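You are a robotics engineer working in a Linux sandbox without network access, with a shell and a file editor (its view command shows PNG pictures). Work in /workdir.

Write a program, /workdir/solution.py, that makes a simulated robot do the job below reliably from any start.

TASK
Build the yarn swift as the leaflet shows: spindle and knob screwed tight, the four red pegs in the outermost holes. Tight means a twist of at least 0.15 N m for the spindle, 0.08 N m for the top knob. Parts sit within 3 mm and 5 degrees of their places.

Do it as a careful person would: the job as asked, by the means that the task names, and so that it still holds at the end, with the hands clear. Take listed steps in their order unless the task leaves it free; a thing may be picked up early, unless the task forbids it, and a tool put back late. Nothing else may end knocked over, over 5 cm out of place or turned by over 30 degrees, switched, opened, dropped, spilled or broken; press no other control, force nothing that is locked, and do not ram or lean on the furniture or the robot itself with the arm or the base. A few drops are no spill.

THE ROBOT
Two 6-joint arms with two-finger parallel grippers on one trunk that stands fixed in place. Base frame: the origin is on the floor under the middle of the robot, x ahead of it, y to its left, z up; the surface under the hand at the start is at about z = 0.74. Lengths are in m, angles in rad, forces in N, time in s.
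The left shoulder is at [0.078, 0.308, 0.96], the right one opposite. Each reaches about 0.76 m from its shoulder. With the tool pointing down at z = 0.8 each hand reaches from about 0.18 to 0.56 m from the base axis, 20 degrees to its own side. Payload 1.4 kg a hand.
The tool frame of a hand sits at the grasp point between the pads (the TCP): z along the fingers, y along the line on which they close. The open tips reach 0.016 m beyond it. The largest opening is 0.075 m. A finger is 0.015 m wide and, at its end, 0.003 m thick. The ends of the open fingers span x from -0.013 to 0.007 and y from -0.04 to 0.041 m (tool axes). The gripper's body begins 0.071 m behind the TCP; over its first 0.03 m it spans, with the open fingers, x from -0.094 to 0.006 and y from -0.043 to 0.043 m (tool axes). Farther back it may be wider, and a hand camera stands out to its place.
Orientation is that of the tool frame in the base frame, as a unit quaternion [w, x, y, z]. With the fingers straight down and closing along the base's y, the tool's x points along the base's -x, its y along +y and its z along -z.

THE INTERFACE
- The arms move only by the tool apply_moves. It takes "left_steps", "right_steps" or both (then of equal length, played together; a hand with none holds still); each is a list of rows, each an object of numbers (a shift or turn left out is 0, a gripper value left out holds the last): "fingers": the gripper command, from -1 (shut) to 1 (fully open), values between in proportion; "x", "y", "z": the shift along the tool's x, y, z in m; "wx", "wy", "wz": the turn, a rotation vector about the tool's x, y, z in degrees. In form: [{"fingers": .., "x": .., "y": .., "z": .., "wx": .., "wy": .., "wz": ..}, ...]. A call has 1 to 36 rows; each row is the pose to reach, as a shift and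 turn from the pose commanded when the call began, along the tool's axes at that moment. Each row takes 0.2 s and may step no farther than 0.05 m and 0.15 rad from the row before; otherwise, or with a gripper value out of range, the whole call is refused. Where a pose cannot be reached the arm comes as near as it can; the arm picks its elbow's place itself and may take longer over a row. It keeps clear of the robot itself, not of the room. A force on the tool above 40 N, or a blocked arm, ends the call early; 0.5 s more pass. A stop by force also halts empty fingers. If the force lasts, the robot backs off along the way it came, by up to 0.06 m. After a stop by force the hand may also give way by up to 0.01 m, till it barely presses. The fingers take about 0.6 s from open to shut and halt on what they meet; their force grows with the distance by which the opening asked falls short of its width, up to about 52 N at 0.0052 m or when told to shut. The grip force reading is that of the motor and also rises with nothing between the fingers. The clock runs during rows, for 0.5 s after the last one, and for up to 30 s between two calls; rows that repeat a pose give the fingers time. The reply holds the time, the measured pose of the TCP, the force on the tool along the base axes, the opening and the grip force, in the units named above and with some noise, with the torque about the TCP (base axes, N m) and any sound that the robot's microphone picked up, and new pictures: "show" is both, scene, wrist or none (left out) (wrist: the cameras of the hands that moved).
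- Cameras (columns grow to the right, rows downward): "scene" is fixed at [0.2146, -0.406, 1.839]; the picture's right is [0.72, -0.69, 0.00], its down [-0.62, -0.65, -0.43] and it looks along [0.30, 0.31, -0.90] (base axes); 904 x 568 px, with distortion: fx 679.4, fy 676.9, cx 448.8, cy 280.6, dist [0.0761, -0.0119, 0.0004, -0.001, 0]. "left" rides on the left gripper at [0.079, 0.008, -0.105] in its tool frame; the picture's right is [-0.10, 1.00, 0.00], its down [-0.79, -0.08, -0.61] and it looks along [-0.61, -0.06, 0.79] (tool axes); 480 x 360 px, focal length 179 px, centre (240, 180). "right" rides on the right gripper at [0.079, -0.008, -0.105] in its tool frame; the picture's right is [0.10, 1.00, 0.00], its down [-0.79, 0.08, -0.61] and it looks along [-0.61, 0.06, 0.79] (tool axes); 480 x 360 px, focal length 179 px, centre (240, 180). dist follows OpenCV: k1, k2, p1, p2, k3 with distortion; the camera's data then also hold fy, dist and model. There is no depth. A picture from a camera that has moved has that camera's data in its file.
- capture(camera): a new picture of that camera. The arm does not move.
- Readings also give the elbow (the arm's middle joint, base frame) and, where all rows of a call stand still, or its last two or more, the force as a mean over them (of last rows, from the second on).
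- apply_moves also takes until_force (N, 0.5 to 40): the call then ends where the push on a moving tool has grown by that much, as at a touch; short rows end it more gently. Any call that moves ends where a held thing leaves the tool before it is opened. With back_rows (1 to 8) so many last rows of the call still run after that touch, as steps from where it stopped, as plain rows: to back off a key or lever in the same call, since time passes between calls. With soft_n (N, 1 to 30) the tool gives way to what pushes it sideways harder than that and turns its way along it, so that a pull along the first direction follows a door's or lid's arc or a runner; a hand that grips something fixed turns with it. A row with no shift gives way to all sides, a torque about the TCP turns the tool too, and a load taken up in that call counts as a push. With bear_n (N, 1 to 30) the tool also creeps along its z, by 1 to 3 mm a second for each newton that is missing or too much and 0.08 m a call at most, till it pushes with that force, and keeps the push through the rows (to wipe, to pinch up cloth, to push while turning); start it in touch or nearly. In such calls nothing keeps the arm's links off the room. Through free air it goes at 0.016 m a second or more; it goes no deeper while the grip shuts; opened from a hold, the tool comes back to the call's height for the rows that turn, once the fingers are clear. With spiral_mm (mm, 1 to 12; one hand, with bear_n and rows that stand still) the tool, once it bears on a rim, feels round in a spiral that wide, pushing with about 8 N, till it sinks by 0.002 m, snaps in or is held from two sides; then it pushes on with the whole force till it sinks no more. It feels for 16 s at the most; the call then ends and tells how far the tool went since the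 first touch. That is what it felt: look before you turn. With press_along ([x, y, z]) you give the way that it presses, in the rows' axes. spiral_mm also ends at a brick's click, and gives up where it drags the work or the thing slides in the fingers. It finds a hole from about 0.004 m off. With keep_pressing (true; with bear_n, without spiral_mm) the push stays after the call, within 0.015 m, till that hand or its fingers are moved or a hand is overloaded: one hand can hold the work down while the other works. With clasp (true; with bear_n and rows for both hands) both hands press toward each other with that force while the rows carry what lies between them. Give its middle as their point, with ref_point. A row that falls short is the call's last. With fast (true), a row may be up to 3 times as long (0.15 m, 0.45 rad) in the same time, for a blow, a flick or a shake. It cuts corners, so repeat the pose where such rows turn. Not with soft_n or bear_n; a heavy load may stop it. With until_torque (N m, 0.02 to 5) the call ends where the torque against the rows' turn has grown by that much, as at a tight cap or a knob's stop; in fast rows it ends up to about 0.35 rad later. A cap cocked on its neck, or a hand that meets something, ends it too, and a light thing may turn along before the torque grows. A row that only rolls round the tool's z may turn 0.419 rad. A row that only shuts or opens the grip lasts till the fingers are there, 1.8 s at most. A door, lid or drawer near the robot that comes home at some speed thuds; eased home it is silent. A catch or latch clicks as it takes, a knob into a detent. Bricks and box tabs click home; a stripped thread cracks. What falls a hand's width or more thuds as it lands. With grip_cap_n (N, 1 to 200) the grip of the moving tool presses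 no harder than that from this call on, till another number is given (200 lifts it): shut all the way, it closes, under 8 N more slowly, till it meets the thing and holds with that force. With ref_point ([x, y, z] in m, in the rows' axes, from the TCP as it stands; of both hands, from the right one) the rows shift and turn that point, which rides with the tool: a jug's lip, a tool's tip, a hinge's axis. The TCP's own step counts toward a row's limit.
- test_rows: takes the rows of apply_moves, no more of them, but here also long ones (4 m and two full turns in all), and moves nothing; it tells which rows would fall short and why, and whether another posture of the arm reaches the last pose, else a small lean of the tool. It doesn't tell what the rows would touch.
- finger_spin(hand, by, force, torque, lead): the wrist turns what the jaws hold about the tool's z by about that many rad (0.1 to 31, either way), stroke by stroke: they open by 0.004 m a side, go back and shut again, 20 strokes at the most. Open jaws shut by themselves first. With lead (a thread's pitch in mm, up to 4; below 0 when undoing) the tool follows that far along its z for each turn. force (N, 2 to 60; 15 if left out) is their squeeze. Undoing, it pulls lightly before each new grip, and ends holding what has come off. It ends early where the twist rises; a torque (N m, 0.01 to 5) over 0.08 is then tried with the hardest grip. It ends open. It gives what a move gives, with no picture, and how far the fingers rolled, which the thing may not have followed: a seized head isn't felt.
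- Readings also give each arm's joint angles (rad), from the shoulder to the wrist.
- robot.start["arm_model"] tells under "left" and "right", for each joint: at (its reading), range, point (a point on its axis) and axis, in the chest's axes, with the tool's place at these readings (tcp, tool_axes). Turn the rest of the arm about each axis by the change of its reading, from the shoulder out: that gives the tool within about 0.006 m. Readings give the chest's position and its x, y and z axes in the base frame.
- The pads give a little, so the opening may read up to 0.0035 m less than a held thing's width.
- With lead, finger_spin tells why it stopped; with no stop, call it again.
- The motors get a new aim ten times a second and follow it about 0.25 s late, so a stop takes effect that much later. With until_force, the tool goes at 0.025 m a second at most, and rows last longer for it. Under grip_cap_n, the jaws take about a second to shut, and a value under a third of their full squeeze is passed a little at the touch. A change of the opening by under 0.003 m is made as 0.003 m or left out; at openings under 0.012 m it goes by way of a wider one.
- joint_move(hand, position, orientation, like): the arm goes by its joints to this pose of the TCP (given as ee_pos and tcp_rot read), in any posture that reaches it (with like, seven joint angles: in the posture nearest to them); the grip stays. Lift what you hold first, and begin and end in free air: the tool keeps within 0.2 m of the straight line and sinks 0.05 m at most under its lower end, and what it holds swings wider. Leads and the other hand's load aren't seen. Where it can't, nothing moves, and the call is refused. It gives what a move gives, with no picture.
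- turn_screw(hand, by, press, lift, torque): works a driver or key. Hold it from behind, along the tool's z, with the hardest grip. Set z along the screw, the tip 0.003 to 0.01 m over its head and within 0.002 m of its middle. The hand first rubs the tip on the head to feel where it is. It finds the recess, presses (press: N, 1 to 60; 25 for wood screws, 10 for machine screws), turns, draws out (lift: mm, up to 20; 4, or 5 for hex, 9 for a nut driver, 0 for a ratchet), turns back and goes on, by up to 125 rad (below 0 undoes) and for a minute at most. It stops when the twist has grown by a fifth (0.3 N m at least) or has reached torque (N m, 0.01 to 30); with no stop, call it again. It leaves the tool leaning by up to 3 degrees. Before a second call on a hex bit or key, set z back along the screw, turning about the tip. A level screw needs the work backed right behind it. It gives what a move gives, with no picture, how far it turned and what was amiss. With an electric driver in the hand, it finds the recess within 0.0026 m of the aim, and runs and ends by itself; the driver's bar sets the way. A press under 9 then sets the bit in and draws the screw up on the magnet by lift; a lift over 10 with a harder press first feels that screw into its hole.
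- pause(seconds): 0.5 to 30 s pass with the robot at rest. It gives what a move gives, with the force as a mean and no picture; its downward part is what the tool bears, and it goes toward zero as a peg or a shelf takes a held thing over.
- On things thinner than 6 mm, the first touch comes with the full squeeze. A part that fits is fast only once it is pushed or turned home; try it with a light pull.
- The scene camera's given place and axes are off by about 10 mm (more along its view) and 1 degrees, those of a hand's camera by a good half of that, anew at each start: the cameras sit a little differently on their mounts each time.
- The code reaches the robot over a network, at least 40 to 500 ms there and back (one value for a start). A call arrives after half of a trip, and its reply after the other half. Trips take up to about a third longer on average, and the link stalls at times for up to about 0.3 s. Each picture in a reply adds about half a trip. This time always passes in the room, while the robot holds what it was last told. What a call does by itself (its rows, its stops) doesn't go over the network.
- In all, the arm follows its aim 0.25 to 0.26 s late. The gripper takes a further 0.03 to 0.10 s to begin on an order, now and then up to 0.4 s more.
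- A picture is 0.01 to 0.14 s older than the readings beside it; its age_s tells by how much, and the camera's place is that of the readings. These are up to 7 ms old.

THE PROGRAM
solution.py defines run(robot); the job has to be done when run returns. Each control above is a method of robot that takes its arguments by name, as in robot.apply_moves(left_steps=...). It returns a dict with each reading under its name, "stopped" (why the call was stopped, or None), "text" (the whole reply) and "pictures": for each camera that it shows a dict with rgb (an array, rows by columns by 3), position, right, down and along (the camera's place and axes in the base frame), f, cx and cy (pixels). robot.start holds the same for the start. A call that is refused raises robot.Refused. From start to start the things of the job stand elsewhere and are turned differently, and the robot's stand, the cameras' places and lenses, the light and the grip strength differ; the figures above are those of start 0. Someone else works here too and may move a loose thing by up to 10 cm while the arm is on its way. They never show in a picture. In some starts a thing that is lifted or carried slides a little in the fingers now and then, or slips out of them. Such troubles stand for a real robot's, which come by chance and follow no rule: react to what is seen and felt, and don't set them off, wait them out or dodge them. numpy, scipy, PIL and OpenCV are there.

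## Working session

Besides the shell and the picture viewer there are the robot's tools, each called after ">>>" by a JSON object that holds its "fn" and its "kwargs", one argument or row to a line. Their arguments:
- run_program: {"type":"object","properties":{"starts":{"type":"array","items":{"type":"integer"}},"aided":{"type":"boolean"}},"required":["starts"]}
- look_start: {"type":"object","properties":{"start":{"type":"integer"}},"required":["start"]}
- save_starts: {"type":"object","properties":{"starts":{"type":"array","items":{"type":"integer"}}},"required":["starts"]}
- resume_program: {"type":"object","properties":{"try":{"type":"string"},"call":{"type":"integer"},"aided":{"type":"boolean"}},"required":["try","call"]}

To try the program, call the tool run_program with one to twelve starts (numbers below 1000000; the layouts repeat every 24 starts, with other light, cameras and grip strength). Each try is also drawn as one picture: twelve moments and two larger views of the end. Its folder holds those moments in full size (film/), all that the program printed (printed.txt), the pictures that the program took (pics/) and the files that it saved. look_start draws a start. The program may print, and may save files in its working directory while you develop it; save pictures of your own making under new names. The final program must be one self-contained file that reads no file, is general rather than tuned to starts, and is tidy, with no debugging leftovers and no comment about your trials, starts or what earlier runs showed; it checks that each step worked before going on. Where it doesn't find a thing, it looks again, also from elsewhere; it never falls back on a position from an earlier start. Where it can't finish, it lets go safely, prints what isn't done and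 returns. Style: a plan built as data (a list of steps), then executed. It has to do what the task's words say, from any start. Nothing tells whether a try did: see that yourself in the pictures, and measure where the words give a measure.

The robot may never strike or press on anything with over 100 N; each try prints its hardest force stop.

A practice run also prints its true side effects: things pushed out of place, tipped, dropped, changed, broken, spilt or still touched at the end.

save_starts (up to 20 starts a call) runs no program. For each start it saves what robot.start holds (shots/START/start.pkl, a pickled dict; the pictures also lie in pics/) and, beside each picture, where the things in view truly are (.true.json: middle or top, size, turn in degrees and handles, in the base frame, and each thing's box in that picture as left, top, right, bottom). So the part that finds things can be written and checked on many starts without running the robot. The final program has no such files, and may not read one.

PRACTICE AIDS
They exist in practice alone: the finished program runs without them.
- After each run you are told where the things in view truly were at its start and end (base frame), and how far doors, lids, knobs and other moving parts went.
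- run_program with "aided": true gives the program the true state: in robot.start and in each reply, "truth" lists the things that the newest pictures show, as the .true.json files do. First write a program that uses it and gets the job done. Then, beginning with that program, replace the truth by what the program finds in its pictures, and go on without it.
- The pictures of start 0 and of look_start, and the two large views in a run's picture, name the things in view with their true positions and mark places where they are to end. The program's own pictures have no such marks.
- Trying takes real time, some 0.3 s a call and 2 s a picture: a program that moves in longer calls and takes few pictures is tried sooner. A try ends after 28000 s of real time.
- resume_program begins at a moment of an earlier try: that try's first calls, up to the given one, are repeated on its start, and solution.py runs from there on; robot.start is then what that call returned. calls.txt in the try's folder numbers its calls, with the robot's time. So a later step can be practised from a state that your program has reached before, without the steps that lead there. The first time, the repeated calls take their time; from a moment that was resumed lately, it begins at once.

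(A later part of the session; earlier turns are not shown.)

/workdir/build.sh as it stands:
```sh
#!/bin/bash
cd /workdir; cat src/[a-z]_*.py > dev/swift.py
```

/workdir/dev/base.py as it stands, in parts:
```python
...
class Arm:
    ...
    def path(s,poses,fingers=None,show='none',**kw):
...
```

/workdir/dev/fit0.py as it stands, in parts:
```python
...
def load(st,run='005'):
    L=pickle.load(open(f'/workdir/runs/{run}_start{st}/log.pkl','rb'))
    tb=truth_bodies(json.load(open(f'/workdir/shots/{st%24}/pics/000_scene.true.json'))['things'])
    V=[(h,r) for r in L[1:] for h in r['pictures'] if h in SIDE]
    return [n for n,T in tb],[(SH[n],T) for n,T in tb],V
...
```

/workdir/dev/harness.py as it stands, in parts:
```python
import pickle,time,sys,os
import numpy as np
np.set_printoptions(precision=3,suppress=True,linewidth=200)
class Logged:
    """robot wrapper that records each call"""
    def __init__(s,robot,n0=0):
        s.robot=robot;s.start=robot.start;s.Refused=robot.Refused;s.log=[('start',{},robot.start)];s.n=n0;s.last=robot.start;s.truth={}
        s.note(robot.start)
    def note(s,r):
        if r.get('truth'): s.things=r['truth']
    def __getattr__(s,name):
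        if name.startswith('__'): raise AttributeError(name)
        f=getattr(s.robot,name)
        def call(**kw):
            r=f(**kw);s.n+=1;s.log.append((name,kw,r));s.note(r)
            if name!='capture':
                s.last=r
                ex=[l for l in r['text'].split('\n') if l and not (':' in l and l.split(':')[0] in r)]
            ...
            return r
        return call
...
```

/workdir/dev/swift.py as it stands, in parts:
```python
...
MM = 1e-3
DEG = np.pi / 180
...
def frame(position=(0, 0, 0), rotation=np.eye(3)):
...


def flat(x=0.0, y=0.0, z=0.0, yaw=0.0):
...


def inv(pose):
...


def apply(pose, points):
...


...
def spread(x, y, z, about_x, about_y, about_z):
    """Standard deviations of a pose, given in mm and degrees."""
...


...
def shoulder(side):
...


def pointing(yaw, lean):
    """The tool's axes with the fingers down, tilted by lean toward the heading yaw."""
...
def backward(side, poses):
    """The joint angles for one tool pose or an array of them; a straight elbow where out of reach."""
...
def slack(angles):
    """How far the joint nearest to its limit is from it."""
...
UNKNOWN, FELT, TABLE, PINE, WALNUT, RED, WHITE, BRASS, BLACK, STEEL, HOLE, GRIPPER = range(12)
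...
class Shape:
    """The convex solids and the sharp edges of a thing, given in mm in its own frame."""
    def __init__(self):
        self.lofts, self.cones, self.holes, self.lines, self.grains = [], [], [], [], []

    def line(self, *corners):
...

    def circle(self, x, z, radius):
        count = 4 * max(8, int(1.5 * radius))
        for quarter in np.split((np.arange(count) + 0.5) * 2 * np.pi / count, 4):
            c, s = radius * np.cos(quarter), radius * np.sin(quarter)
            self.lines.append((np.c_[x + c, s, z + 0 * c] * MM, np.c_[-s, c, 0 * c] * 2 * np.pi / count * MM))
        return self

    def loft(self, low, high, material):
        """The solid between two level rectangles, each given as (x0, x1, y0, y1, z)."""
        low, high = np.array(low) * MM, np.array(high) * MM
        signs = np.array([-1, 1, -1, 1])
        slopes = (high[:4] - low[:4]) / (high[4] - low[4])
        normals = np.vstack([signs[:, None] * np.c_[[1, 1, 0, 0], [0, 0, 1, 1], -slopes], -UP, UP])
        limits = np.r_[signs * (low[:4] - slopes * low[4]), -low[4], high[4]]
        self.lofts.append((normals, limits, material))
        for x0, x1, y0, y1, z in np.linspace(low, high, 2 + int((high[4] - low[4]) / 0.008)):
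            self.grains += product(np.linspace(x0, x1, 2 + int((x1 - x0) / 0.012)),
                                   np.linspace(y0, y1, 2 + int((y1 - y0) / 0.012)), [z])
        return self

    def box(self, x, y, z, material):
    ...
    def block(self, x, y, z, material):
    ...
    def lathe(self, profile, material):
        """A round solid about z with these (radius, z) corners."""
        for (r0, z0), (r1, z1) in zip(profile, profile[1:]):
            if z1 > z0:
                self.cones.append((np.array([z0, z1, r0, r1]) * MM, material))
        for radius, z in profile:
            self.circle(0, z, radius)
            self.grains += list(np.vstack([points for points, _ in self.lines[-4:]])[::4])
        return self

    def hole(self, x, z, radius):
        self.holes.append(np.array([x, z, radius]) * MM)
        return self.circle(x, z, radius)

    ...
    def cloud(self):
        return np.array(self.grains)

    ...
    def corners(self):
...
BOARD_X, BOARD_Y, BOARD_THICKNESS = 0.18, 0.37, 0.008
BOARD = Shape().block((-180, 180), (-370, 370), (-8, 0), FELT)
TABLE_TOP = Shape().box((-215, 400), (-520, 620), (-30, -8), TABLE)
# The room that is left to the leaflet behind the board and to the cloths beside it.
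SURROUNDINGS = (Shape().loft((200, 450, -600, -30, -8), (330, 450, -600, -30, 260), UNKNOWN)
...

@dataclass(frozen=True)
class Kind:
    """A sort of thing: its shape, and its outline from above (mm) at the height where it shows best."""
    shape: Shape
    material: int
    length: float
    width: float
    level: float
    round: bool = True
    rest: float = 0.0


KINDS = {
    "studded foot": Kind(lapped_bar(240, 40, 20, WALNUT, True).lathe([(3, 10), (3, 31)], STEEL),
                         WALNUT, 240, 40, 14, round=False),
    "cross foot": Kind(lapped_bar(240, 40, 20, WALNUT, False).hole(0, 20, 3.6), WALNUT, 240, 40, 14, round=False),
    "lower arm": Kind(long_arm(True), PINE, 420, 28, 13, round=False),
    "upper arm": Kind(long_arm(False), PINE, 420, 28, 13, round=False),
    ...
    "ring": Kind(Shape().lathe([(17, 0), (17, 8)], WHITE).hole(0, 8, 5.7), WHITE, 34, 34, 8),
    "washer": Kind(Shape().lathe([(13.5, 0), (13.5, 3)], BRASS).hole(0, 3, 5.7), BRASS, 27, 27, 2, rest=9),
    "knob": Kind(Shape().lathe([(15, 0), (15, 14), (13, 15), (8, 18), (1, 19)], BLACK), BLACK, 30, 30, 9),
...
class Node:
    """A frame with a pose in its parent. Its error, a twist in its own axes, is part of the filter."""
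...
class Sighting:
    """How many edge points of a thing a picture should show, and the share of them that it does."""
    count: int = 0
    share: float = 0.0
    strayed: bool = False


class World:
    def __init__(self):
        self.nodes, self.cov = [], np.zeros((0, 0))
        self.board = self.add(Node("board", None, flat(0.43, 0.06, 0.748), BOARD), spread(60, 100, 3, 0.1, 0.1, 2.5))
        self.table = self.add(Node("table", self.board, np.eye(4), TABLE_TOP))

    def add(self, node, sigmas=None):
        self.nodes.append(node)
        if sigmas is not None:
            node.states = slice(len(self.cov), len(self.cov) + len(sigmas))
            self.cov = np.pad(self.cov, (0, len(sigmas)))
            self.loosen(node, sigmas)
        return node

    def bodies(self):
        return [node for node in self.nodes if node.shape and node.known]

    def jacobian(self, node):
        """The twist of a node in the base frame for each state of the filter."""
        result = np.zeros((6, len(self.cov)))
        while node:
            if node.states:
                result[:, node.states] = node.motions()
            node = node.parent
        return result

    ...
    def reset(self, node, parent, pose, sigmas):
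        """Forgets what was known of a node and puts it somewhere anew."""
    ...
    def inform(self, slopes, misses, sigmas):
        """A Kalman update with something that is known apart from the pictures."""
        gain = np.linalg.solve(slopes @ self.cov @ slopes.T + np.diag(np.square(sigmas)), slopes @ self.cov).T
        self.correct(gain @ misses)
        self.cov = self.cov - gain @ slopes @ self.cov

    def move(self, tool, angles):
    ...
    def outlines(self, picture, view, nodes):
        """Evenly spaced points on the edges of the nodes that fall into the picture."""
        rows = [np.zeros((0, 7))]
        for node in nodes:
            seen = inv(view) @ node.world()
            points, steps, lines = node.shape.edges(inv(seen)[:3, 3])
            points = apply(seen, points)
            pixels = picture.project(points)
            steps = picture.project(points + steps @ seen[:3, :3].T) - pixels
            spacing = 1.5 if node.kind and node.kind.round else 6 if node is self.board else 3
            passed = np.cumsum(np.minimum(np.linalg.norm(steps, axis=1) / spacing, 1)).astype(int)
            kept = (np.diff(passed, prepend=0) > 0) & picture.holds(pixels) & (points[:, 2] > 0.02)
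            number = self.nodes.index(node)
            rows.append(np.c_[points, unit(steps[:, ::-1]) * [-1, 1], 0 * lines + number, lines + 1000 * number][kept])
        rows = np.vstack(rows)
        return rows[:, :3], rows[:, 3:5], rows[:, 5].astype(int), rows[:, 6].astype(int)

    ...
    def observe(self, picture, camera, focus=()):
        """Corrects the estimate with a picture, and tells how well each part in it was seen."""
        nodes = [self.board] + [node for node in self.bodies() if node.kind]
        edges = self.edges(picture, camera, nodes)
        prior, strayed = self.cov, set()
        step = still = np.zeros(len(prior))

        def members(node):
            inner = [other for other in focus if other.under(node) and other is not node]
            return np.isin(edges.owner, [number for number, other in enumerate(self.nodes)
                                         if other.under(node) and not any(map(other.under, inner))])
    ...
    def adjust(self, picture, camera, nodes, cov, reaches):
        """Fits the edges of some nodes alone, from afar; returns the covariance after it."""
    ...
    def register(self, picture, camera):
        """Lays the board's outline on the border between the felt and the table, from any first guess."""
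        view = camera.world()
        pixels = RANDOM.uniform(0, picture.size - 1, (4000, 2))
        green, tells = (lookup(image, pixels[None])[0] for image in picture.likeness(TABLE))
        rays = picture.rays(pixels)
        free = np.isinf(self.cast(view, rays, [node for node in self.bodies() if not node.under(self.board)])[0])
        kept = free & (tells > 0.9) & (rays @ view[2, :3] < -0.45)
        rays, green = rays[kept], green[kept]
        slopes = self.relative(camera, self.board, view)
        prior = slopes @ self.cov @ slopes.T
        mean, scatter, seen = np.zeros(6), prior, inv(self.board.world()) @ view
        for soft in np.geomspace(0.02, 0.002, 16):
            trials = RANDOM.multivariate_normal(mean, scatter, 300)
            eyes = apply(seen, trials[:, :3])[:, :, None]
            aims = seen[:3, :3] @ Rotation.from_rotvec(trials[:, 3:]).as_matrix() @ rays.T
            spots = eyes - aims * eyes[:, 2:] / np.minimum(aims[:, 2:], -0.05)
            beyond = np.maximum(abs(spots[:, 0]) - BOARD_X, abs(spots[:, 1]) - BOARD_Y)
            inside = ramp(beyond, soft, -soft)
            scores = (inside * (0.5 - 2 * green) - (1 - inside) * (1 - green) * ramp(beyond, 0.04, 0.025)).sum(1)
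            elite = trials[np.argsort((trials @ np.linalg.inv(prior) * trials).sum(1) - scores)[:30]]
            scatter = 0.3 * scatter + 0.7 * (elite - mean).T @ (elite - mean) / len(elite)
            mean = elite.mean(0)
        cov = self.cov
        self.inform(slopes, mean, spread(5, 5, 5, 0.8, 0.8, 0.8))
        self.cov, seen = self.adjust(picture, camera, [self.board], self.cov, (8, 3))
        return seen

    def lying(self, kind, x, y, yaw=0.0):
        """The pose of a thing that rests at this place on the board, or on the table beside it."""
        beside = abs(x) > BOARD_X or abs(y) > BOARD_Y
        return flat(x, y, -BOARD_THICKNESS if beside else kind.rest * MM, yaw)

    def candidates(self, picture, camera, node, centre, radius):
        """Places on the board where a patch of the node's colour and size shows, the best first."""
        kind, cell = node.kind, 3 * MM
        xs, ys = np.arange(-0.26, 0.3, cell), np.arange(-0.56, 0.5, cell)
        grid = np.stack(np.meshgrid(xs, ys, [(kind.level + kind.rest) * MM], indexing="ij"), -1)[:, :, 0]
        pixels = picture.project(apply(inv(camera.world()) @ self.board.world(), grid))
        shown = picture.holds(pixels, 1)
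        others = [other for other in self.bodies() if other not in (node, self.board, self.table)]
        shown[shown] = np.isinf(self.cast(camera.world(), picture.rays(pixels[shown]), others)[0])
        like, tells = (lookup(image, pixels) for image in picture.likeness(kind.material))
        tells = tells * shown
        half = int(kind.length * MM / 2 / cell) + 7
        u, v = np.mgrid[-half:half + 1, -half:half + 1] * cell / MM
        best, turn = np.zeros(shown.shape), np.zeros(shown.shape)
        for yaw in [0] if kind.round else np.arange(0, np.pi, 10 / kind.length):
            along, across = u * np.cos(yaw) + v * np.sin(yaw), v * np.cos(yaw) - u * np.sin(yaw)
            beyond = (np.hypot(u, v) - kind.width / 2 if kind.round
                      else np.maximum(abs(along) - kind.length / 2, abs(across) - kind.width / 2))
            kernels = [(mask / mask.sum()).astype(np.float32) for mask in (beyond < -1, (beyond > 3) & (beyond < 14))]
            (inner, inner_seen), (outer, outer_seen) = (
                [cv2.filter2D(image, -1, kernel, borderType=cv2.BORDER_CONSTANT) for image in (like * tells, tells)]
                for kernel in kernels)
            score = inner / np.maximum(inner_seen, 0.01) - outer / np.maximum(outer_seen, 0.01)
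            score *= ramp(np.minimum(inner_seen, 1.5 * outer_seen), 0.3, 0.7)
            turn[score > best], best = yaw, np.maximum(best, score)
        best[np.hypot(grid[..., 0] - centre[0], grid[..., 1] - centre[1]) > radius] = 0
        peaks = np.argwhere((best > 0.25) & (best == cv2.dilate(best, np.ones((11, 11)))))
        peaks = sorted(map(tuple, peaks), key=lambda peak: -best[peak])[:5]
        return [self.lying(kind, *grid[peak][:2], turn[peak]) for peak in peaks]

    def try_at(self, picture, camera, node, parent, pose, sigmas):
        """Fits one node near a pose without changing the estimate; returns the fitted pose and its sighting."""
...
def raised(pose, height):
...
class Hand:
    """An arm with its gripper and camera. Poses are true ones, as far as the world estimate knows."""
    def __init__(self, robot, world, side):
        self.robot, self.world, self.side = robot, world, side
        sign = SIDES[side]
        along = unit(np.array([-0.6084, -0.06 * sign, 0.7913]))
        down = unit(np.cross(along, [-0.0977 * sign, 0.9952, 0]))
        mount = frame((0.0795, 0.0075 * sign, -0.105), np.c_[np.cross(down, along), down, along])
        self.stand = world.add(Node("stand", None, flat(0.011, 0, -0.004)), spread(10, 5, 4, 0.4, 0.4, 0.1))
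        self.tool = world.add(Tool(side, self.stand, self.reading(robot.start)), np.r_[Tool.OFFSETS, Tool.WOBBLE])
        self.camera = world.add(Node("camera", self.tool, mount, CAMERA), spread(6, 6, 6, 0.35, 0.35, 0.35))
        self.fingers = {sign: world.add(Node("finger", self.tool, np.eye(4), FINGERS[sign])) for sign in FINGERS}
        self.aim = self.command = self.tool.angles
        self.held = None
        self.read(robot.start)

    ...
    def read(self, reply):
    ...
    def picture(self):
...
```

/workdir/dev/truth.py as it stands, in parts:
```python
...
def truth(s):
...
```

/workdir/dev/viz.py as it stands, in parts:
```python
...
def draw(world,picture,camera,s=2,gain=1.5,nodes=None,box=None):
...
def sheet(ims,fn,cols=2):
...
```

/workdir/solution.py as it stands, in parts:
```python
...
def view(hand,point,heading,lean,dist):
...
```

View /workdir/tmp/w.png

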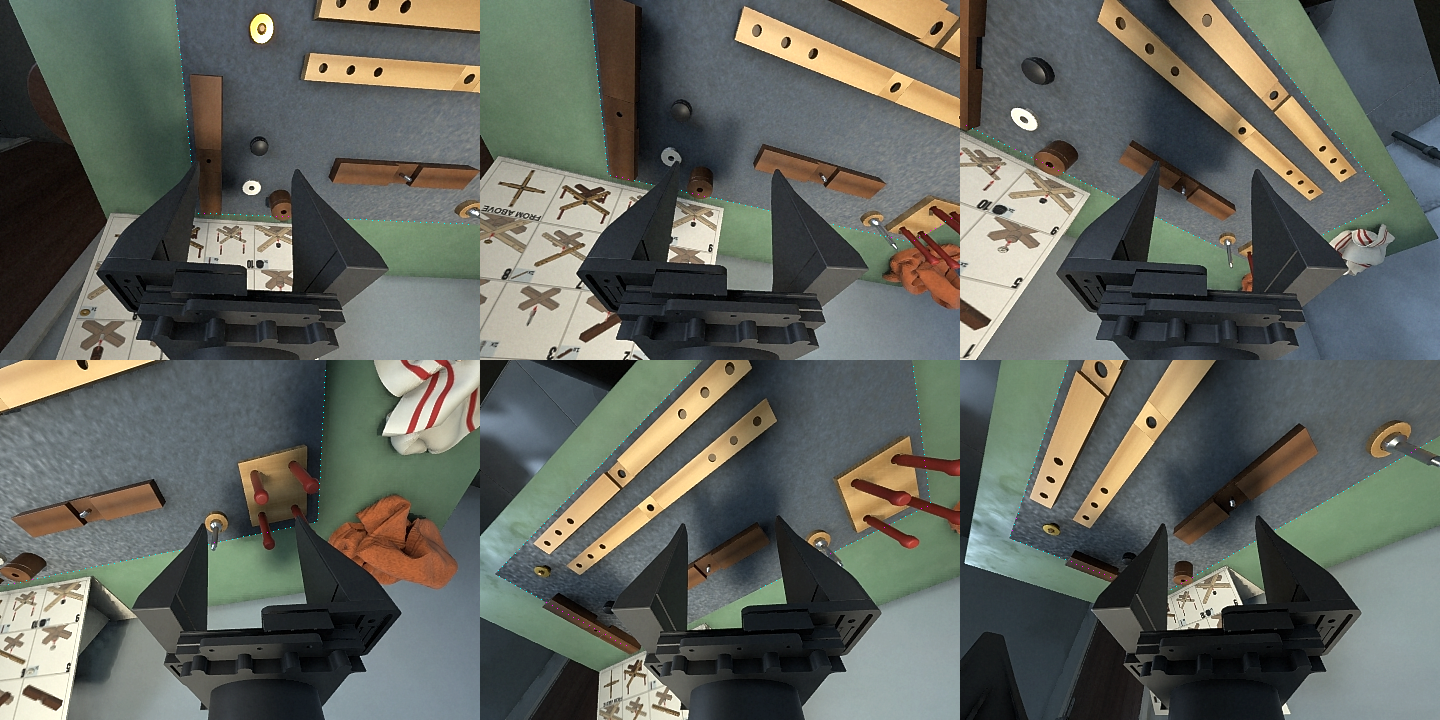

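```bash
cd /workdir && cat > tmp/t5.py <<'E'
import sys; sys.path.insert(0,'/workdir/dev')
from swift import *
from truth import truth
for s in range(24):
    T=truth(s);f=T['studded foot'];B=flat(*f['centre'][:2],.748,(f['yaw']+90)*DEG)@flat(-.055)
    r=lambda k,h: np.hypot(*(np.array(T[k]['centre'])-shoulder(h))[:2]) if k in T else np.nan
    b=lambda k: (apply(inv(B),T[k]['centre'])[:2]*1e3).round().astype(int).tolist() if k in T else None
    print(s,B[:2,3].round(3),'foot R%.2f L%.2f'%(r('studded foot','right'),r('studded foot','left')),'collar',b('wooden collar'),'%.2f'%r('wooden collar','right'),'ring',b('bearing ring'),'%.2f'%r('bearing ring','right'),'cross',b('cross foot'),T.get('cross foot',{}).get('yaw'),'low',b('lower arm'))
for z in (.76,.8,.85,.9,.95,1.0):
    out=[]
    for rel in (0,45,90):
      for lean in (0,10,20,30,40):
        rs=np.arange(.3,.75,.002);P=np.array([frame((.06+r,.3,z),pointing(rel*DEG,lean*DEG)) for r in rs])
        ok=slack(backward('left',P)-[0,0,0,.05,0,0])>.05
        out.append('%.3f'%rs[ok].max())
      out.append('|')
    print(z,*out)
E
python tmp/t5.py
```

```text
0 [ 0.44  -0.002] foot R0.53 L0.53 collar [132, -199] 0.52 ring [104, -259] 0.49 cross [47, -335] 1.0 low [-152, -1]
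1 [0.43 0.  ] foot R0.52 L0.52 collar [126, -158] 0.52 ring [-65, -437] 0.33 cross [82, -352] -178.0 low [-152, 0]
2 [0.43 0.05] foot R0.55 L0.49 collar [158, -139] 0.57 ring [23, -420] 0.40 cross [45, -335] 0.0 low [-152, 0]
3 [0.38 0.05] foot R0.51 L0.45 collar [157, -134] 0.52 ring [146, -267] 0.47 cross [45, -335] 0.0 low [-152, 0]
4 [0.387 0.06 ] foot R0.53 L0.45 collar [142, -147] 0.52 ring [136, -421] 0.47 cross [45, -335] 1.0 low [-152, 0]
5 [0.482 0.061] foot R0.60 L0.53 collar [-7, -113] 0.48 ring [35, -426] 0.45 cross [43, -335] -1.0 low [-152, 1]
6 [0.439 0.162] foot R0.63 L0.46 collar [143, -180] 0.59 ring [119, -266] 0.53 cross [-19, -361] -11.0 low [-152, 0]
7 [0.428 0.013] foot R0.53 L0.51 collar [135, -177] 0.52 ring [118, -266] 0.49 cross [-71, -355] 0.0 low [-144, 63]
8 [0.43 0.  ] foot R0.52 L0.52 collar [125, -152] 0.52 ring [120, -265] 0.49 cross [45, -335] 0.0 low [-152, 0]
9 [0.43 0.  ] foot R0.52 L0.52 collar [146, -112] 0.55 ring [42, -403] 0.42 cross [45, -335] 0.0 low [-152, 0]
10 [0.436 0.   ] foot R0.53 L0.53 collar [141, -99] 0.55 ring [4, -422] 0.40 cross [45, -335] 0.0 low [-152, 1]
11 [0.43 0.05] foot R0.55 L0.49 collar [137, -176] 0.54 ring [111, -262] 0.49 cross [45, -335] 0.0 low [-141, 125]
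12 [0.38 0.05] foot R0.51 L0.45 collar [159, -143] 0.52 ring [0, -438] 0.33 cross [-20, -330] -3.0 low [-152, 0]
13 [0.434 0.056] foot R0.56 L0.49 collar [129, -201] 0.53 ring [119, -266] 0.50 cross [-7, -359] 17.0 low [-152, 1]
14 [0.38 0.16] foot R0.59 L0.40 collar [121, -177] 0.52 ring [-33, -417] 0.29 cross [44, -335] 0.0 low [-152, 1]
15 [0.38 0.05] foot R0.51 L0.45 collar [110, -166] 0.47 ring [-40, -415] 0.29 cross [45, -335] 0.0 low [-155, 55]
16 [0.43 0.1 ] foot R0.58 L0.47 collar [150, -185] 0.56 ring [129, -249] 0.52 cross [45, -335] 0.0 low [-152, 0]
17 [0.447 0.059] foot R0.57 L0.50 collar [119, -117] 0.56 ring [-85, -437] 0.31 cross [46, -335] 0.0 low [-152, 0]
18 [0.387 0.006] foot R0.49 L0.48 collar [123, -186] 0.47 ring [121, -265] 0.45 cross [46, -335] 0.0 low [-152, -1]
19 [0.386 0.158] foot R0.59 L0.41 collar [131, -153] 0.55 ring [129, -273] 0.49 cross [48, -335] -1.0 low [-152, -2]
20 [ 0.436 -0.035] foot R0.51 L0.55 collar [144, -181] 0.52 ring [48, -428] 0.45 cross [43, -334] -1.0 low [-151, 2]
21 [0.482 0.168] foot R0.67 L0.50 collar [144, -144] 0.65 ring [-48, -438] 0.36 cross [47, -335] -2.0 low [-152, -1]
22 [0.432 0.059] foot R0.56 L0.49 collar [147, -185] 0.54 ring [110, -423] 0.48 cross [45, -335] -1.0 low [-152, 0]
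23 [0.43 0.05] foot R0.55 L0.49 collar [155, -257] 0.53 ring [72, -415] 0.45 cross [21, -336] 3.0 low [-152, 0]
0.76 0.488 0.530 0.574 0.616 0.656 | 0.500 0.532 0.562 0.590 0.618 | 0.532 0.532 0.532 0.528 0.520 |
0.8 0.484 0.526 0.568 0.612 0.652 | 0.496 0.526 0.556 0.586 0.616 | 0.526 0.528 0.526 0.522 0.516 |
0.85 0.474 0.516 0.558 0.602 0.644 | 0.486 0.516 0.546 0.576 0.606 | 0.516 0.516 0.514 0.510 0.502 |
0.9 0.452 0.498 0.542 0.588 0.632 | 0.464 0.500 0.530 0.562 0.592 | 0.494 0.494 0.492 0.484 0.472 |
0.95 0.416 0.474 0.520 0.568 0.614 | 0.428 0.472 0.508 0.540 0.574 | 0.458 0.456 0.452 0.442 0.422 |Traceback (most recent call last):
  File "/workdir/tmp/t5.py", line 15, in <module>
    out.append('%.3f'%rs[ok].max())
                      ~~~~~~~~~~^^
    return umr_maximum(a, axis, None, out, keepdims, initial, where)
ValueError: zero-size array to reduction operation maximum which has no identity
```

```bash
cd /workdir
python - <<'E'
import re
p='src/b_shapes.py';s=open(p).read()
s=s.replace('''        self.lofts, self.cones, self.holes, self.lines, self.grains = [], [], [], [], []
''','''        self.lofts, self.cones, self.holes, self.lines, self.solids = [], [], [], [], []
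''')
s=s.replace('''        for x0, x1, y0, y1, z in np.linspace(low, high, 2 + int((high[4] - low[4]) / 0.008)):
            self.grains += product(np.linspace(x0, x1, 2 + int((x1 - x0) / 0.012)),
                                   np.linspace(y0, y1, 2 + int((y1 - y0) / 0.012)), [z])
        return self
''','''        self.solids.append(np.array([point for x0, x1, y0, y1, z in np.linspace(low, high, 4)
                                     for point in product(np.linspace(x0, x1, 2 + int((x1 - x0) / 0.02)),
                                                          np.linspace(y0, y1, 2 + int((y1 - y0) / 0.02)), [z])]))
        return self
''')
s=s.replace('''    def circle(self, x, z, radius):''','''    def circle(self, x, y, z, radius):''').replace("np.c_[x + c, s, z + 0 * c]","np.c_[x + c, y + s, z + 0 * c]")
s=s.replace('''            if z1 > z0:
                self.cones.append((np.array([z0, z1, r0, r1]) * MM, material))
        for radius, z in profile:
            self.circle(0, z, radius)
            self.grains += list(np.vstack([points for points, _ in self.lines[-4:]])[::4])
        return self
''','''            if z1 > z0:
                self.cones.append((np.array([z0, z1, r0, r1]) * MM, material))
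                self.solids.append(np.array([(r * np.cos(angle), r * np.sin(angle), z) for r, z in ((r0, z0), (r1, z1))
                                             for angle in np.arange(0, 360, 30) * DEG]) * MM)
        for radius, z in profile:
            self.circle(0, 0, z, radius)
        return self
''')
s=s.replace("return self.circle(x, z, radius)","return self.circle(x, 0, z, radius)").replace("def circle(self, x, y, z, radius)","def circle(self, x, z, radius)").replace("np.c_[x + c, y + s, z + 0 * c]","np.c_[x + c, s, z + 0 * c]").replace("self.circle(0, 0, z, radius)","self.circle(0, z, radius)").replace("self.circle(x, 0, z, radius)","self.circle(x, z, radius)")
s=s.replace("return np.array(self.grains)","return np.vstack(self.solids)")
i=s.index('# The room that is left');j=s.index('@dataclass(frozen=True)')
s=s[:i]+'''# The holders that are fixed to the board, with their places on it.
HOLDERS = {
    "peg block": (flat(0.095, 0.2975), Shape().block((-53, 53), (-45, 45), (0, 12), PINE)),
    "spindle holder": (flat(0.13, 0.19), Shape().lathe([(20, 0), (20, 11)], PINE)),
    "washer pin": (flat(-0.125, -0.27), Shape().lathe([(7, 0), (7, 9), (4, 9), (4, 17)], STEEL)),
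}
PEG_SEATS = [HOLDERS["peg block"][0] @ flat(x * MM, y * MM) for x in (-35, 35) for y in (-27.5, 27.5)]
# The room that is left to the leaflet behind the board and to the cloths beside it.
KEEP_OUT = Shape().box((-170, 120), (385, 650), (-8, 50), UNKNOWN)
for rise in range(0, 260, 30):
    KEEP_OUT.box((200 + rise / 2, 450), (-600, -35), (-8, rise + 15), UNKNOWN)


'''+s[j:]
s=re.sub(r'    "peg block": Kind.*\n    "spindle holder": Kind.*\n','',s)
s=s.replace('''    round: bool = True
    rest: float = 0.0
''','''    round: bool = True
''').replace(", rest=9)",")")
open(p,'w').write(s)

p='src/c_vision.py';s=open(p).read()
s=s.replace('''class World:
    def __init__(self):
        self.nodes, self.cov = [], np.zeros((0, 0))
        self.board = self.add(Node("board", None, flat(0.43, 0.06, 0.748), BOARD), spread(60, 100, 3, 0.1, 0.1, 2.5))
        self.table = self.add(Node("table", self.board, np.eye(4), TABLE_TOP))
''','''class World:
    """Where everything is, in the frame of the work board: the origin lies in the middle of its top."""

    def __init__(self):
        self.nodes, self.cov = [], np.zeros((0, 0))
        self.board = self.add(Node("board", None, np.eye(4), BOARD))
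        self.table = self.add(Node("table", self.board, np.eye(4), TABLE_TOP))
        self.holders = [self.add(Node(name, self.board, *holder)) for name, holder in HOLDERS.items()]
        self.trunk = self.add(Node("trunk", None, flat(-0.43, -0.06, -0.748)), spread(60, 100, 3, 0.1, 0.1, 2.5))
''')
s=s.replace("The twist of a node in the base frame for","The twist of a node for")
s=s.replace("spacing = 1.5 if node.kind and node.kind.round else 6 if node is self.board else 3","spacing = 6 if node is self.board else 1.5 if node.shape.corners.max() < 0.1 else 3")
s=s.replace("nodes = [self.board] + [node for node in self.bodies() if node.kind]","nodes = [self.board, *self.holders] + [node for node in self.bodies() if node.kind]")
s=s.replace("mean, scatter, seen = np.zeros(6), prior, inv(self.board.world()) @ view","mean, scatter = np.zeros(6), prior").replace("eyes = apply(seen, trials","eyes = apply(view, trials").replace("aims = seen[:3, :3] @","aims = view[:3, :3] @")
s=s.replace("        cov = self.cov\n        self.inform(slopes, mean","        self.inform(slopes, mean")
s=s.replace("-BOARD_THICKNESS if beside else kind.rest * MM, yaw)","-BOARD_THICKNESS * beside, yaw)").replace("def lying(self, kind, x, y, yaw=0.0)","def lying(self, x, y, yaw=0.0)").replace("self.lying(kind, *grid","self.lying(*grid")
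s=s.replace("kind, cell = node.kind, 3 * MM","kind = node.kind\n        cell = max(3, kind.length / 70) * MM").replace("[(kind.level + kind.rest) * MM]","[kind.level * MM]").replace("inv(camera.world()) @ self.board.world(), grid","inv(camera.world()), grid")
s=s.replace("half = int(kind.length * MM / 2 / cell) + 7","half = int((kind.length / 2 + 18) * MM / cell)").replace("np.arange(0, np.pi, 10 / kind.length)","np.arange(0, np.pi, 16 / kind.length)")
s=s.replace("def candidates(self, picture, camera, node, centre, radius)","def candidates(self, picture, camera, node)").replace("        best[np.hypot(grid[..., 0] - centre[0], grid[..., 1] - centre[1]) > radius] = 0\n","")
s=s.replace('''    count: int = 0
    share: float = 0.0
    strayed: bool = False
''','''    count: int = 0
    share: float = 0.0
    strayed: bool = False

    @property
    def score(self):
        return self.count * (2 * self.share - 1)
''')
open(p,'w').write(s)
p='src/d_hands.py';s=open(p).read()
s=s.replace('Node("stand", None, flat','Node("stand", world.trunk, flat')
open(p,'w').write(s)
E
cat > src/f_bench.py <<'E'

# ---------------------------------------------------------------------------------------------
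# Looking and finding
# ---------------------------------------------------------------------------------------------

PEGS = [f"peg {number}" for number in (1, 2, 3, 4)]
TWINS = {"studded foot": "cross foot", "cross foot": "studded foot", "lower arm": "upper arm", "upper arm": "lower arm"}
SEATS = {"spindle": HOLDERS["spindle holder"][0], "washer": raised(HOLDERS["washer pin"][0], 9 * MM),
         **dict(zip(PEGS, PEG_SEATS))}


class Bench:
    """The two hands and the parts, and the ways to find the parts and to keep them in sight."""

    def __init__(self, robot):
        self.world = World()
        self.hands = [Hand(robot, self.world, side) for side in ("right", "left")]
        kinds = {name: kind for name, kind in KINDS.items() if name != "peg"} | dict.fromkeys(PEGS, KINDS["peg"])
        self.parts = {name: self.world.add(Node(name, self.world.board, np.eye(4), kind=kind), np.zeros(6))
                      for name, kind in kinds.items()}
        for part in self.parts.values():
            part.known = False

    def calibrate(self, hand, picture):
        """Finds out how the camera sits on the hand, from the fingers that it shows."""
        fingers = list(hand.fingers.values())
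        self.world.cov, seen = self.world.adjust(picture, hand.camera, fingers, self.world.cov, (24, 12, 5, 3))
        return seen

    def rest(self, part, pose, shift=4, turn=3):
        """Notes that a part stands on the board or in its holder, to within so many mm and degrees."""
        self.world.reset(part, self.world.board, pose, spread(shift, shift, 0.2, 0.1, 0.1, turn))
        part.stray = np.diag(spread(6, 6, 0, 0, 0, 4) ** 2)

    def discover(self, picture, camera, part):
        """Looks for a part all over a picture, first in its holder; tells whether it is there."""
        world, found = self.world, []
        sigmas = spread(5, 5, 0.3, 0, 0, 0 if part.kind.round else 3)
        if part.name in SEATS:
            _, seen = world.try_at(picture, camera, part, world.board, SEATS[part.name], sigmas / 3)
            if seen.count >= 30 and seen.share > 0.5:
                self.rest(part, SEATS[part.name], 0.7)
                return True
            if seen.count < 30 or part.kind.material == STEEL:
                return False
        for guess in world.candidates(picture, camera, part):
            pose, seen = world.try_at(picture, camera, part, world.board, guess, sigmas)
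            if seen.count >= 35 and seen.share > 0.7 and not self.is_twin(picture, camera, part, pose, seen):
                found.append((seen.score, pose))
        if found:
            self.rest(part, max(found, key=lambda entry: entry[0])[1])
        return bool(found)

    def is_twin(self, picture, camera, part, pose, seen):
        """Whether the bar at this pose may as well be the other bar of its pair."""
        twin = self.parts.get(TWINS.get(part.name))
        if twin is None or twin.known:
            return False
        rival = self.world.try_at(picture, camera, twin, self.world.board, pose, spread(1, 1, 0.3, 0, 0, 0.5))[1]
        return rival.score > seen.score - 12
E
cat > tmp/t4.py <<'E'
import sys,pickle,time; sys.path.insert(0,'/workdir/dev')
from swift import *
from viz import *
from truth import truth
np.set_printoptions(precision=3,suppress=True,linewidth=200)
class R: pass
NAMES={'collar':'wooden collar','ring':'bearing ring','washer':'brass washer','knob':'top knob'}
for s in map(int,sys.argv[1:]):
    L=pickle.load(open(f'runs/009_start{s}/log.pkl','rb'));robot=R();robot.start=L[0][2]
    b=Bench(robot);W=b.world;H={h.side:h for h in b.hands}
    for h in H.values():
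        pic=h.picture();b.calibrate(h,pic)
        if h.side=='right': W.register(pic,h.camera)
    T=truth(s);f=T['studded foot'];B=flat(*f['centre'][:2],.748,(f['yaw']+90)*DEG)@flat(-.055)
    ims=[];first=set()
    for name,kw,r in L[1:]:
        for h in H.values(): h.read(r)
        for side in r['pictures']:
            h=H[side];pic=h.picture();t0=time.time()
            if side not in first: W.register(pic,h.camera);first.add(side)
            W.observe(pic,h.camera) if 0 else None
            new=[k for k,n in b.parts.items() if not n.known and b.discover(pic,h.camera,n)];t1=time.time()
            seen=W.observe(pic,h.camera,[b.parts[k] for k in new])
            print(side,new,round(t1-t0,1),round(time.time()-t1,1),{n.name:(v.count,round(float(v.share),2))+('S',)*v.strayed for n,v in seen.items()})
            ims.append(draw(W,pic,h.camera,1,nodes=[W.board,*W.holders]+[n for n in b.parts.values() if n.known]))
    for k,n in b.parts.items():
        t=T.get(NAMES.get(k,k))
        print(k,n.known,(n.pose[:3,3]*1e3).round(1),t and ((n.pose[:2,3]-apply(inv(B),t['centre'])[:2])*1e3).round(1),end='; ')
    print()
    sheet(ims,'tmp/w.png',3)
E
./build.sh; python tmp/t4.py 0 5 21
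```

```text
right ['studded foot', 'cross foot', 'collar', 'ring', 'washer', 'knob'] 3.9 0.1 {'board': (58, 1.0), 'spindle holder': (39, 0.92), 'washer pin': (15, 0.6), 'studded foot': (177, 0.95), 'cross foot': (104, 1.0), 'collar': (66, 0.95), 'ring': (53, 0.75), 'washer': (96, 0.74), 'knob': (53, 0.85)}
right ['upper arm', 'spindle', 'peg 1', 'peg 3', 'peg 4'] 1.8 0.3 {'board': (50, 0.98), 'peg block': (119, 0.85), 'spindle holder': (43, 0.95), 'studded foot': (162, 0.98), 'cross foot': (191, 0.82), 'upper arm': (290, 1.0), 'collar': (91, 0.92), 'ring': (47, 0.81), 'knob': (60, 0.48), 'spindle': (63, 0.44), 'peg 1': (40, 0.88), 'peg 3': (78, 0.76), 'peg 4': (67, 0.97)}
right ['lower arm'] 0.6 0.2 {'board': (87, 1.0), 'peg block': (5, 1.0), 'spindle holder': (20, 0.95), 'studded foot': (138, 0.92), 'cross foot': (92, 0.97), 'lower arm': (299, 1.0), 'upper arm': (250, 0.8), 'collar': (106, 0.95), 'ring': (91, 0.74), 'knob': (86, 0.81), 'spindle': (18, 0.22)}
left ['peg 2'] 0.4 0.1 {'board': (64, 0.98), 'peg block': (138, 0.57), 'spindle holder': (44, 0.73), 'studded foot': (193, 0.97), 'upper arm': (102, 0.84), 'collar': (83, 0.98), 'ring': (4, 1.0), 'spindle': (55, 0.58), 'peg 1': (58, 0.74), 'peg 2': (69, 0.83), 'peg 3': (58, 0.88), 'peg 4': (15, 0.93)}
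left [] 0.0 0.2 {'board': (95, 0.99), 'peg block': (238, 0.69), 'spindle holder': (35, 0.91), 'washer pin': (10, 0.9), 'studded foot': (106, 0.97), 'cross foot': (94, 0.98), 'lower arm': (251, 0.81), 'upper arm': (320, 1.0), 'washer': (36, 0.67), 'knob': (31, 0.61), 'spindle': (36, 0.5), 'peg 1': (88, 0.78), 'peg 2': (88, 0.85), 'peg 3': (95, 0.84), 'peg 4': (71, 0.97)}
left [] 0.0 0.1 {'board': (83, 0.99), 'spindle holder': (97, 0.97), 'washer pin': (10, 1.0), 'studded foot': (196, 0.92), 'cross foot': (45, 0.93), 'lower arm': (212, 0.81), 'upper arm': (166, 1.0), 'collar': (55, 0.84), 'washer': (37, 0.57), 'knob': (23, 0.48), 'spindle': (101, 0.59)}
studded foot True [55.1  0.6  0.3] [0.1 0.6]; cross foot True [  45.9 -335.5    0.3] [-1.3 -0.6]; lower arm True [-152.     0.7    1.4] [0.1 2.1]; upper arm True [-92.    0.7   1.5] [0.  2.2]; collar True [ 130.8 -199.5    0.2] [-0.7 -0.1]; ring True [ 104.1 -258.8    0. ] [-0.4  0.1]; washer True [-125.6 -269.3    9.3] [-2.8  2.6]; knob True [  20.5 -254.8    0.3] [-1.1  0.6]; spindle True [130.5 190.7  -0.1] [ 2.2 -0. ]; peg 1 True [ 59.7 270.   -0.2] None; peg 2 True [ 60.1 326.    0. ] None; peg 3 True [130.7 271.1   0.1] None; peg 4 True [130.  325.6  -0.3] None; 
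right ['studded foot', 'cross foot', 'upper arm', 'collar', 'ring', 'knob', 'spindle', 'peg 3'] 4.3 0.2 {'board': (71, 1.0), 'peg block': (75, 0.93), 'spindle holder': (22, 0.91), 'washer pin': (32, 0.34), 'studded foot': (121, 0.94), 'cross foot': (97, 0.95), 'upper arm': (221, 0.97), 'collar': (96, 0.92), 'ring': (65, 0.72), 'knob': (52, 0.85), 'spindle': (59, 0.66), 'peg 3': (57, 0.89)}
right ['peg 1', 'peg 2', 'peg 4'] 0.8 0.2 {'board': (69, 0.99), 'peg block': (56, 0.89), 'spindle holder': (10, 0.9), 'studded foot': (107, 0.96), 'cross foot': (173, 0.9), 'upper arm': (232, 0.95), 'collar': (105, 0.9), 'ring': (110, 0.73), 'knob': (62, 0.61), 'spindle': (10, 0.3), 'peg 1': (48, 0.83), 'peg 2': (47, 0.89), 'peg 3': (61, 0.72), 'peg 4': (60, 0.8)}
right ['lower arm'] 0.6 0.1 {'board': (85, 0.99), 'peg block': (16, 1.0), 'spindle holder': (16, 0.94), 'studded foot': (105, 0.91), 'cross foot': (4, 0.5), 'lower arm': (209, 1.0), 'upper arm': (251, 0.7), 'collar': (106, 0.94), 'knob': (97, 0.78), 'spindle': (17, 0.41)}
left [] 0.4 0.1 {'board': (67, 0.99), 'peg block': (206, 0.74), 'spindle holder': (50, 0.66), 'studded foot': (193, 0.94), 'upper arm': (13, 1.0), 'spindle': (56, 0.71), 'peg 1': (62, 0.92), 'peg 2': (69, 0.87), 'peg 3': (62, 0.9)}
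left ['washer'] 0.0 0.3 {'board': (89, 1.0), 'peg block': (206, 0.76), 'spindle holder': (27, 0.96), 'washer pin': (11, 0.91), 'studded foot': (101, 0.97), 'cross foot': (119, 0.98), 'lower arm': (289, 1.0), 'upper arm': (255, 1.0), 'collar': (74, 1.0), 'ring': (33, 0.73), 'washer': (42, 0.81), 'knob': (57, 0.88), 'spindle': (7, 1.0), 'peg 1': (79, 0.82), 'peg 2': (104, 0.83), 'peg 3': (84, 0.83), 'peg 4': (79, 0.82)}
left [] 0.0 0.2 {'board': (84, 1.0), 'peg block': (25, 0.0), 'spindle holder': (84, 0.94), 'washer pin': (14, 0.57), 'studded foot': (200, 0.94), 'cross foot': (83, 0.92), 'lower arm': (172, 0.94), 'upper arm': (173, 0.99), 'collar': (107, 1.0), 'ring': (27, 0.63), 'washer': (47, 0.83), 'knob': (52, 0.85), 'spindle': (114, 0.67)}
studded foot True [55.7  1.5 -0.6] [0.7 1.5]; cross foot True [  45.7 -334.5    0.3] [2.9 0.7]; lower arm True [-151.8    1.5    1.5] [0.2 0.1]; upper arm True [-91.6   1.4   0.9] [ 0.4 -0.1]; collar True [  -5.6 -111.6    0.4] [1.4 1.5]; ring True [  39.3 -427.7   -8.4] [ 3.8 -1.3]; washer True [-125.5 -270.5    9.1] [ 1.8 -1.3]; knob True [  20.2 -254.1    0.4] [1.8 0.5]; spindle True [130.7 191.2  -0.5] [-1.   1.8]; peg 1 True [ 61.2 271.4   0.3] None; peg 2 True [ 61.2 327.   -0. ] None; peg 3 True [131.4 271.5  -0.2] None; peg 4 True [130.7 325.7  -0.3] None; 
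right ['cross foot', 'lower arm', 'upper arm', 'collar', 'ring', 'knob', 'peg 1', 'peg 2', 'peg 3', 'peg 4'] 4.2 0.3 {'board': (94, 0.98), 'peg block': (45, 0.93), 'spindle holder': (11, 0.91), 'washer pin': (32, 0.38), 'cross foot': (101, 0.98), 'lower arm': (193, 1.0), 'upper arm': (193, 1.0), 'collar': (68, 0.99), 'ring': (93, 0.78), 'knob': (52, 0.85), 'peg 1': (43, 0.88), 'peg 2': (44, 1.0), 'peg 3': (60, 0.87), 'peg 4': (60, 0.9)}
right ['studded foot'] 0.7 0.1 {'board': (86, 0.91), 'peg block': (31, 0.84), 'studded foot': (86, 0.95), 'cross foot': (141, 0.9), 'lower arm': (268, 0.87), 'upper arm': (202, 1.0), 'collar': (73, 0.97), 'knob': (66, 0.58), 'peg 1': (35, 0.91), 'peg 2': (36, 0.97), 'peg 4': (11, 0.82)}
right [] 0.0 0.1 {'board': (79, 0.94), 'peg block': (36, 0.92), 'spindle holder': (21, 0.76), 'studded foot': (134, 0.94), 'lower arm': (190, 1.0), 'upper arm': (250, 0.84), 'collar': (103, 0.98), 'knob': (110, 0.69), 'peg 1': (30, 0.97), 'peg 2': (6, 0.83), 'peg 3': (21, 1.0), 'peg 4': (15, 0.73)}
left ['spindle'] 0.4 0.1 {'board': (67, 0.99), 'peg block': (158, 0.21), 'spindle holder': (48, 0.71), 'studded foot': (210, 0.95), 'collar': (13, 1.0), 'spindle': (37, 0.57), 'peg 1': (69, 0.84), 'peg 2': (63, 0.71), 'peg 3': (61, 0.85), 'peg 4': (56, 0.88)}
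left [] 0.0 0.2 {'board': (92, 0.99), 'peg block': (154, 0.76), 'washer pin': (18, 0.33), 'studded foot': (111, 0.9), 'cross foot': (125, 0.94), 'lower arm': (321, 1.0), 'upper arm': (270, 1.0), 'knob': (64, 0.83), 'peg 1': (65, 0.95), 'peg 2': (93, 0.85), 'peg 3': (10, 0.3), 'peg 4': (72, 0.85)}
left ['washer'] 0.0 0.2 {'board': (60, 1.0), 'peg block': (139, 0.86), 'spindle holder': (63, 0.94), 'washer pin': (17, 0.59), 'studded foot': (195, 0.89), 'cross foot': (115, 0.93), 'lower arm': (148, 0.7), 'upper arm': (263, 1.0), 'collar': (74, 0.92), 'ring': (66, 0.68), 'washer': (61, 0.67), 'knob': (59, 0.83), 'spindle': (80, 0.49), 'peg 3': (23, 0.83)}
studded foot True [54.8  0.2  0. ] [-0.2  0.2]; cross foot True [  44.6 -335.7   -0.3] [-2.1 -0.2]; lower arm True [-152.6    0.4    0.6] [-0.5  1.6]; upper arm True [-92.3   0.2   0.6] [-0.3  1.3]; collar True [ 143.9 -144.3    0.1] [-0.2 -0.3]; ring True [ -50.3 -438.4   -8.5] [-2.5 -0.5]; washer True [-125.3 -270.4    8.9] [-1.6 -0. ]; knob True [  19.4 -255.3    0.5] [-1.5  0.1]; spindle True [130.2 190.5  -0.2] [ 0.8 -0.2]; peg 1 True [ 61.1 271.2   0. ] None; peg 2 True [ 59.8 324.5   0.2] None; peg 3 True [130.9 270.8  -0.3] None; peg 4 True [129.3 324.3  -0.2] None; 
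```

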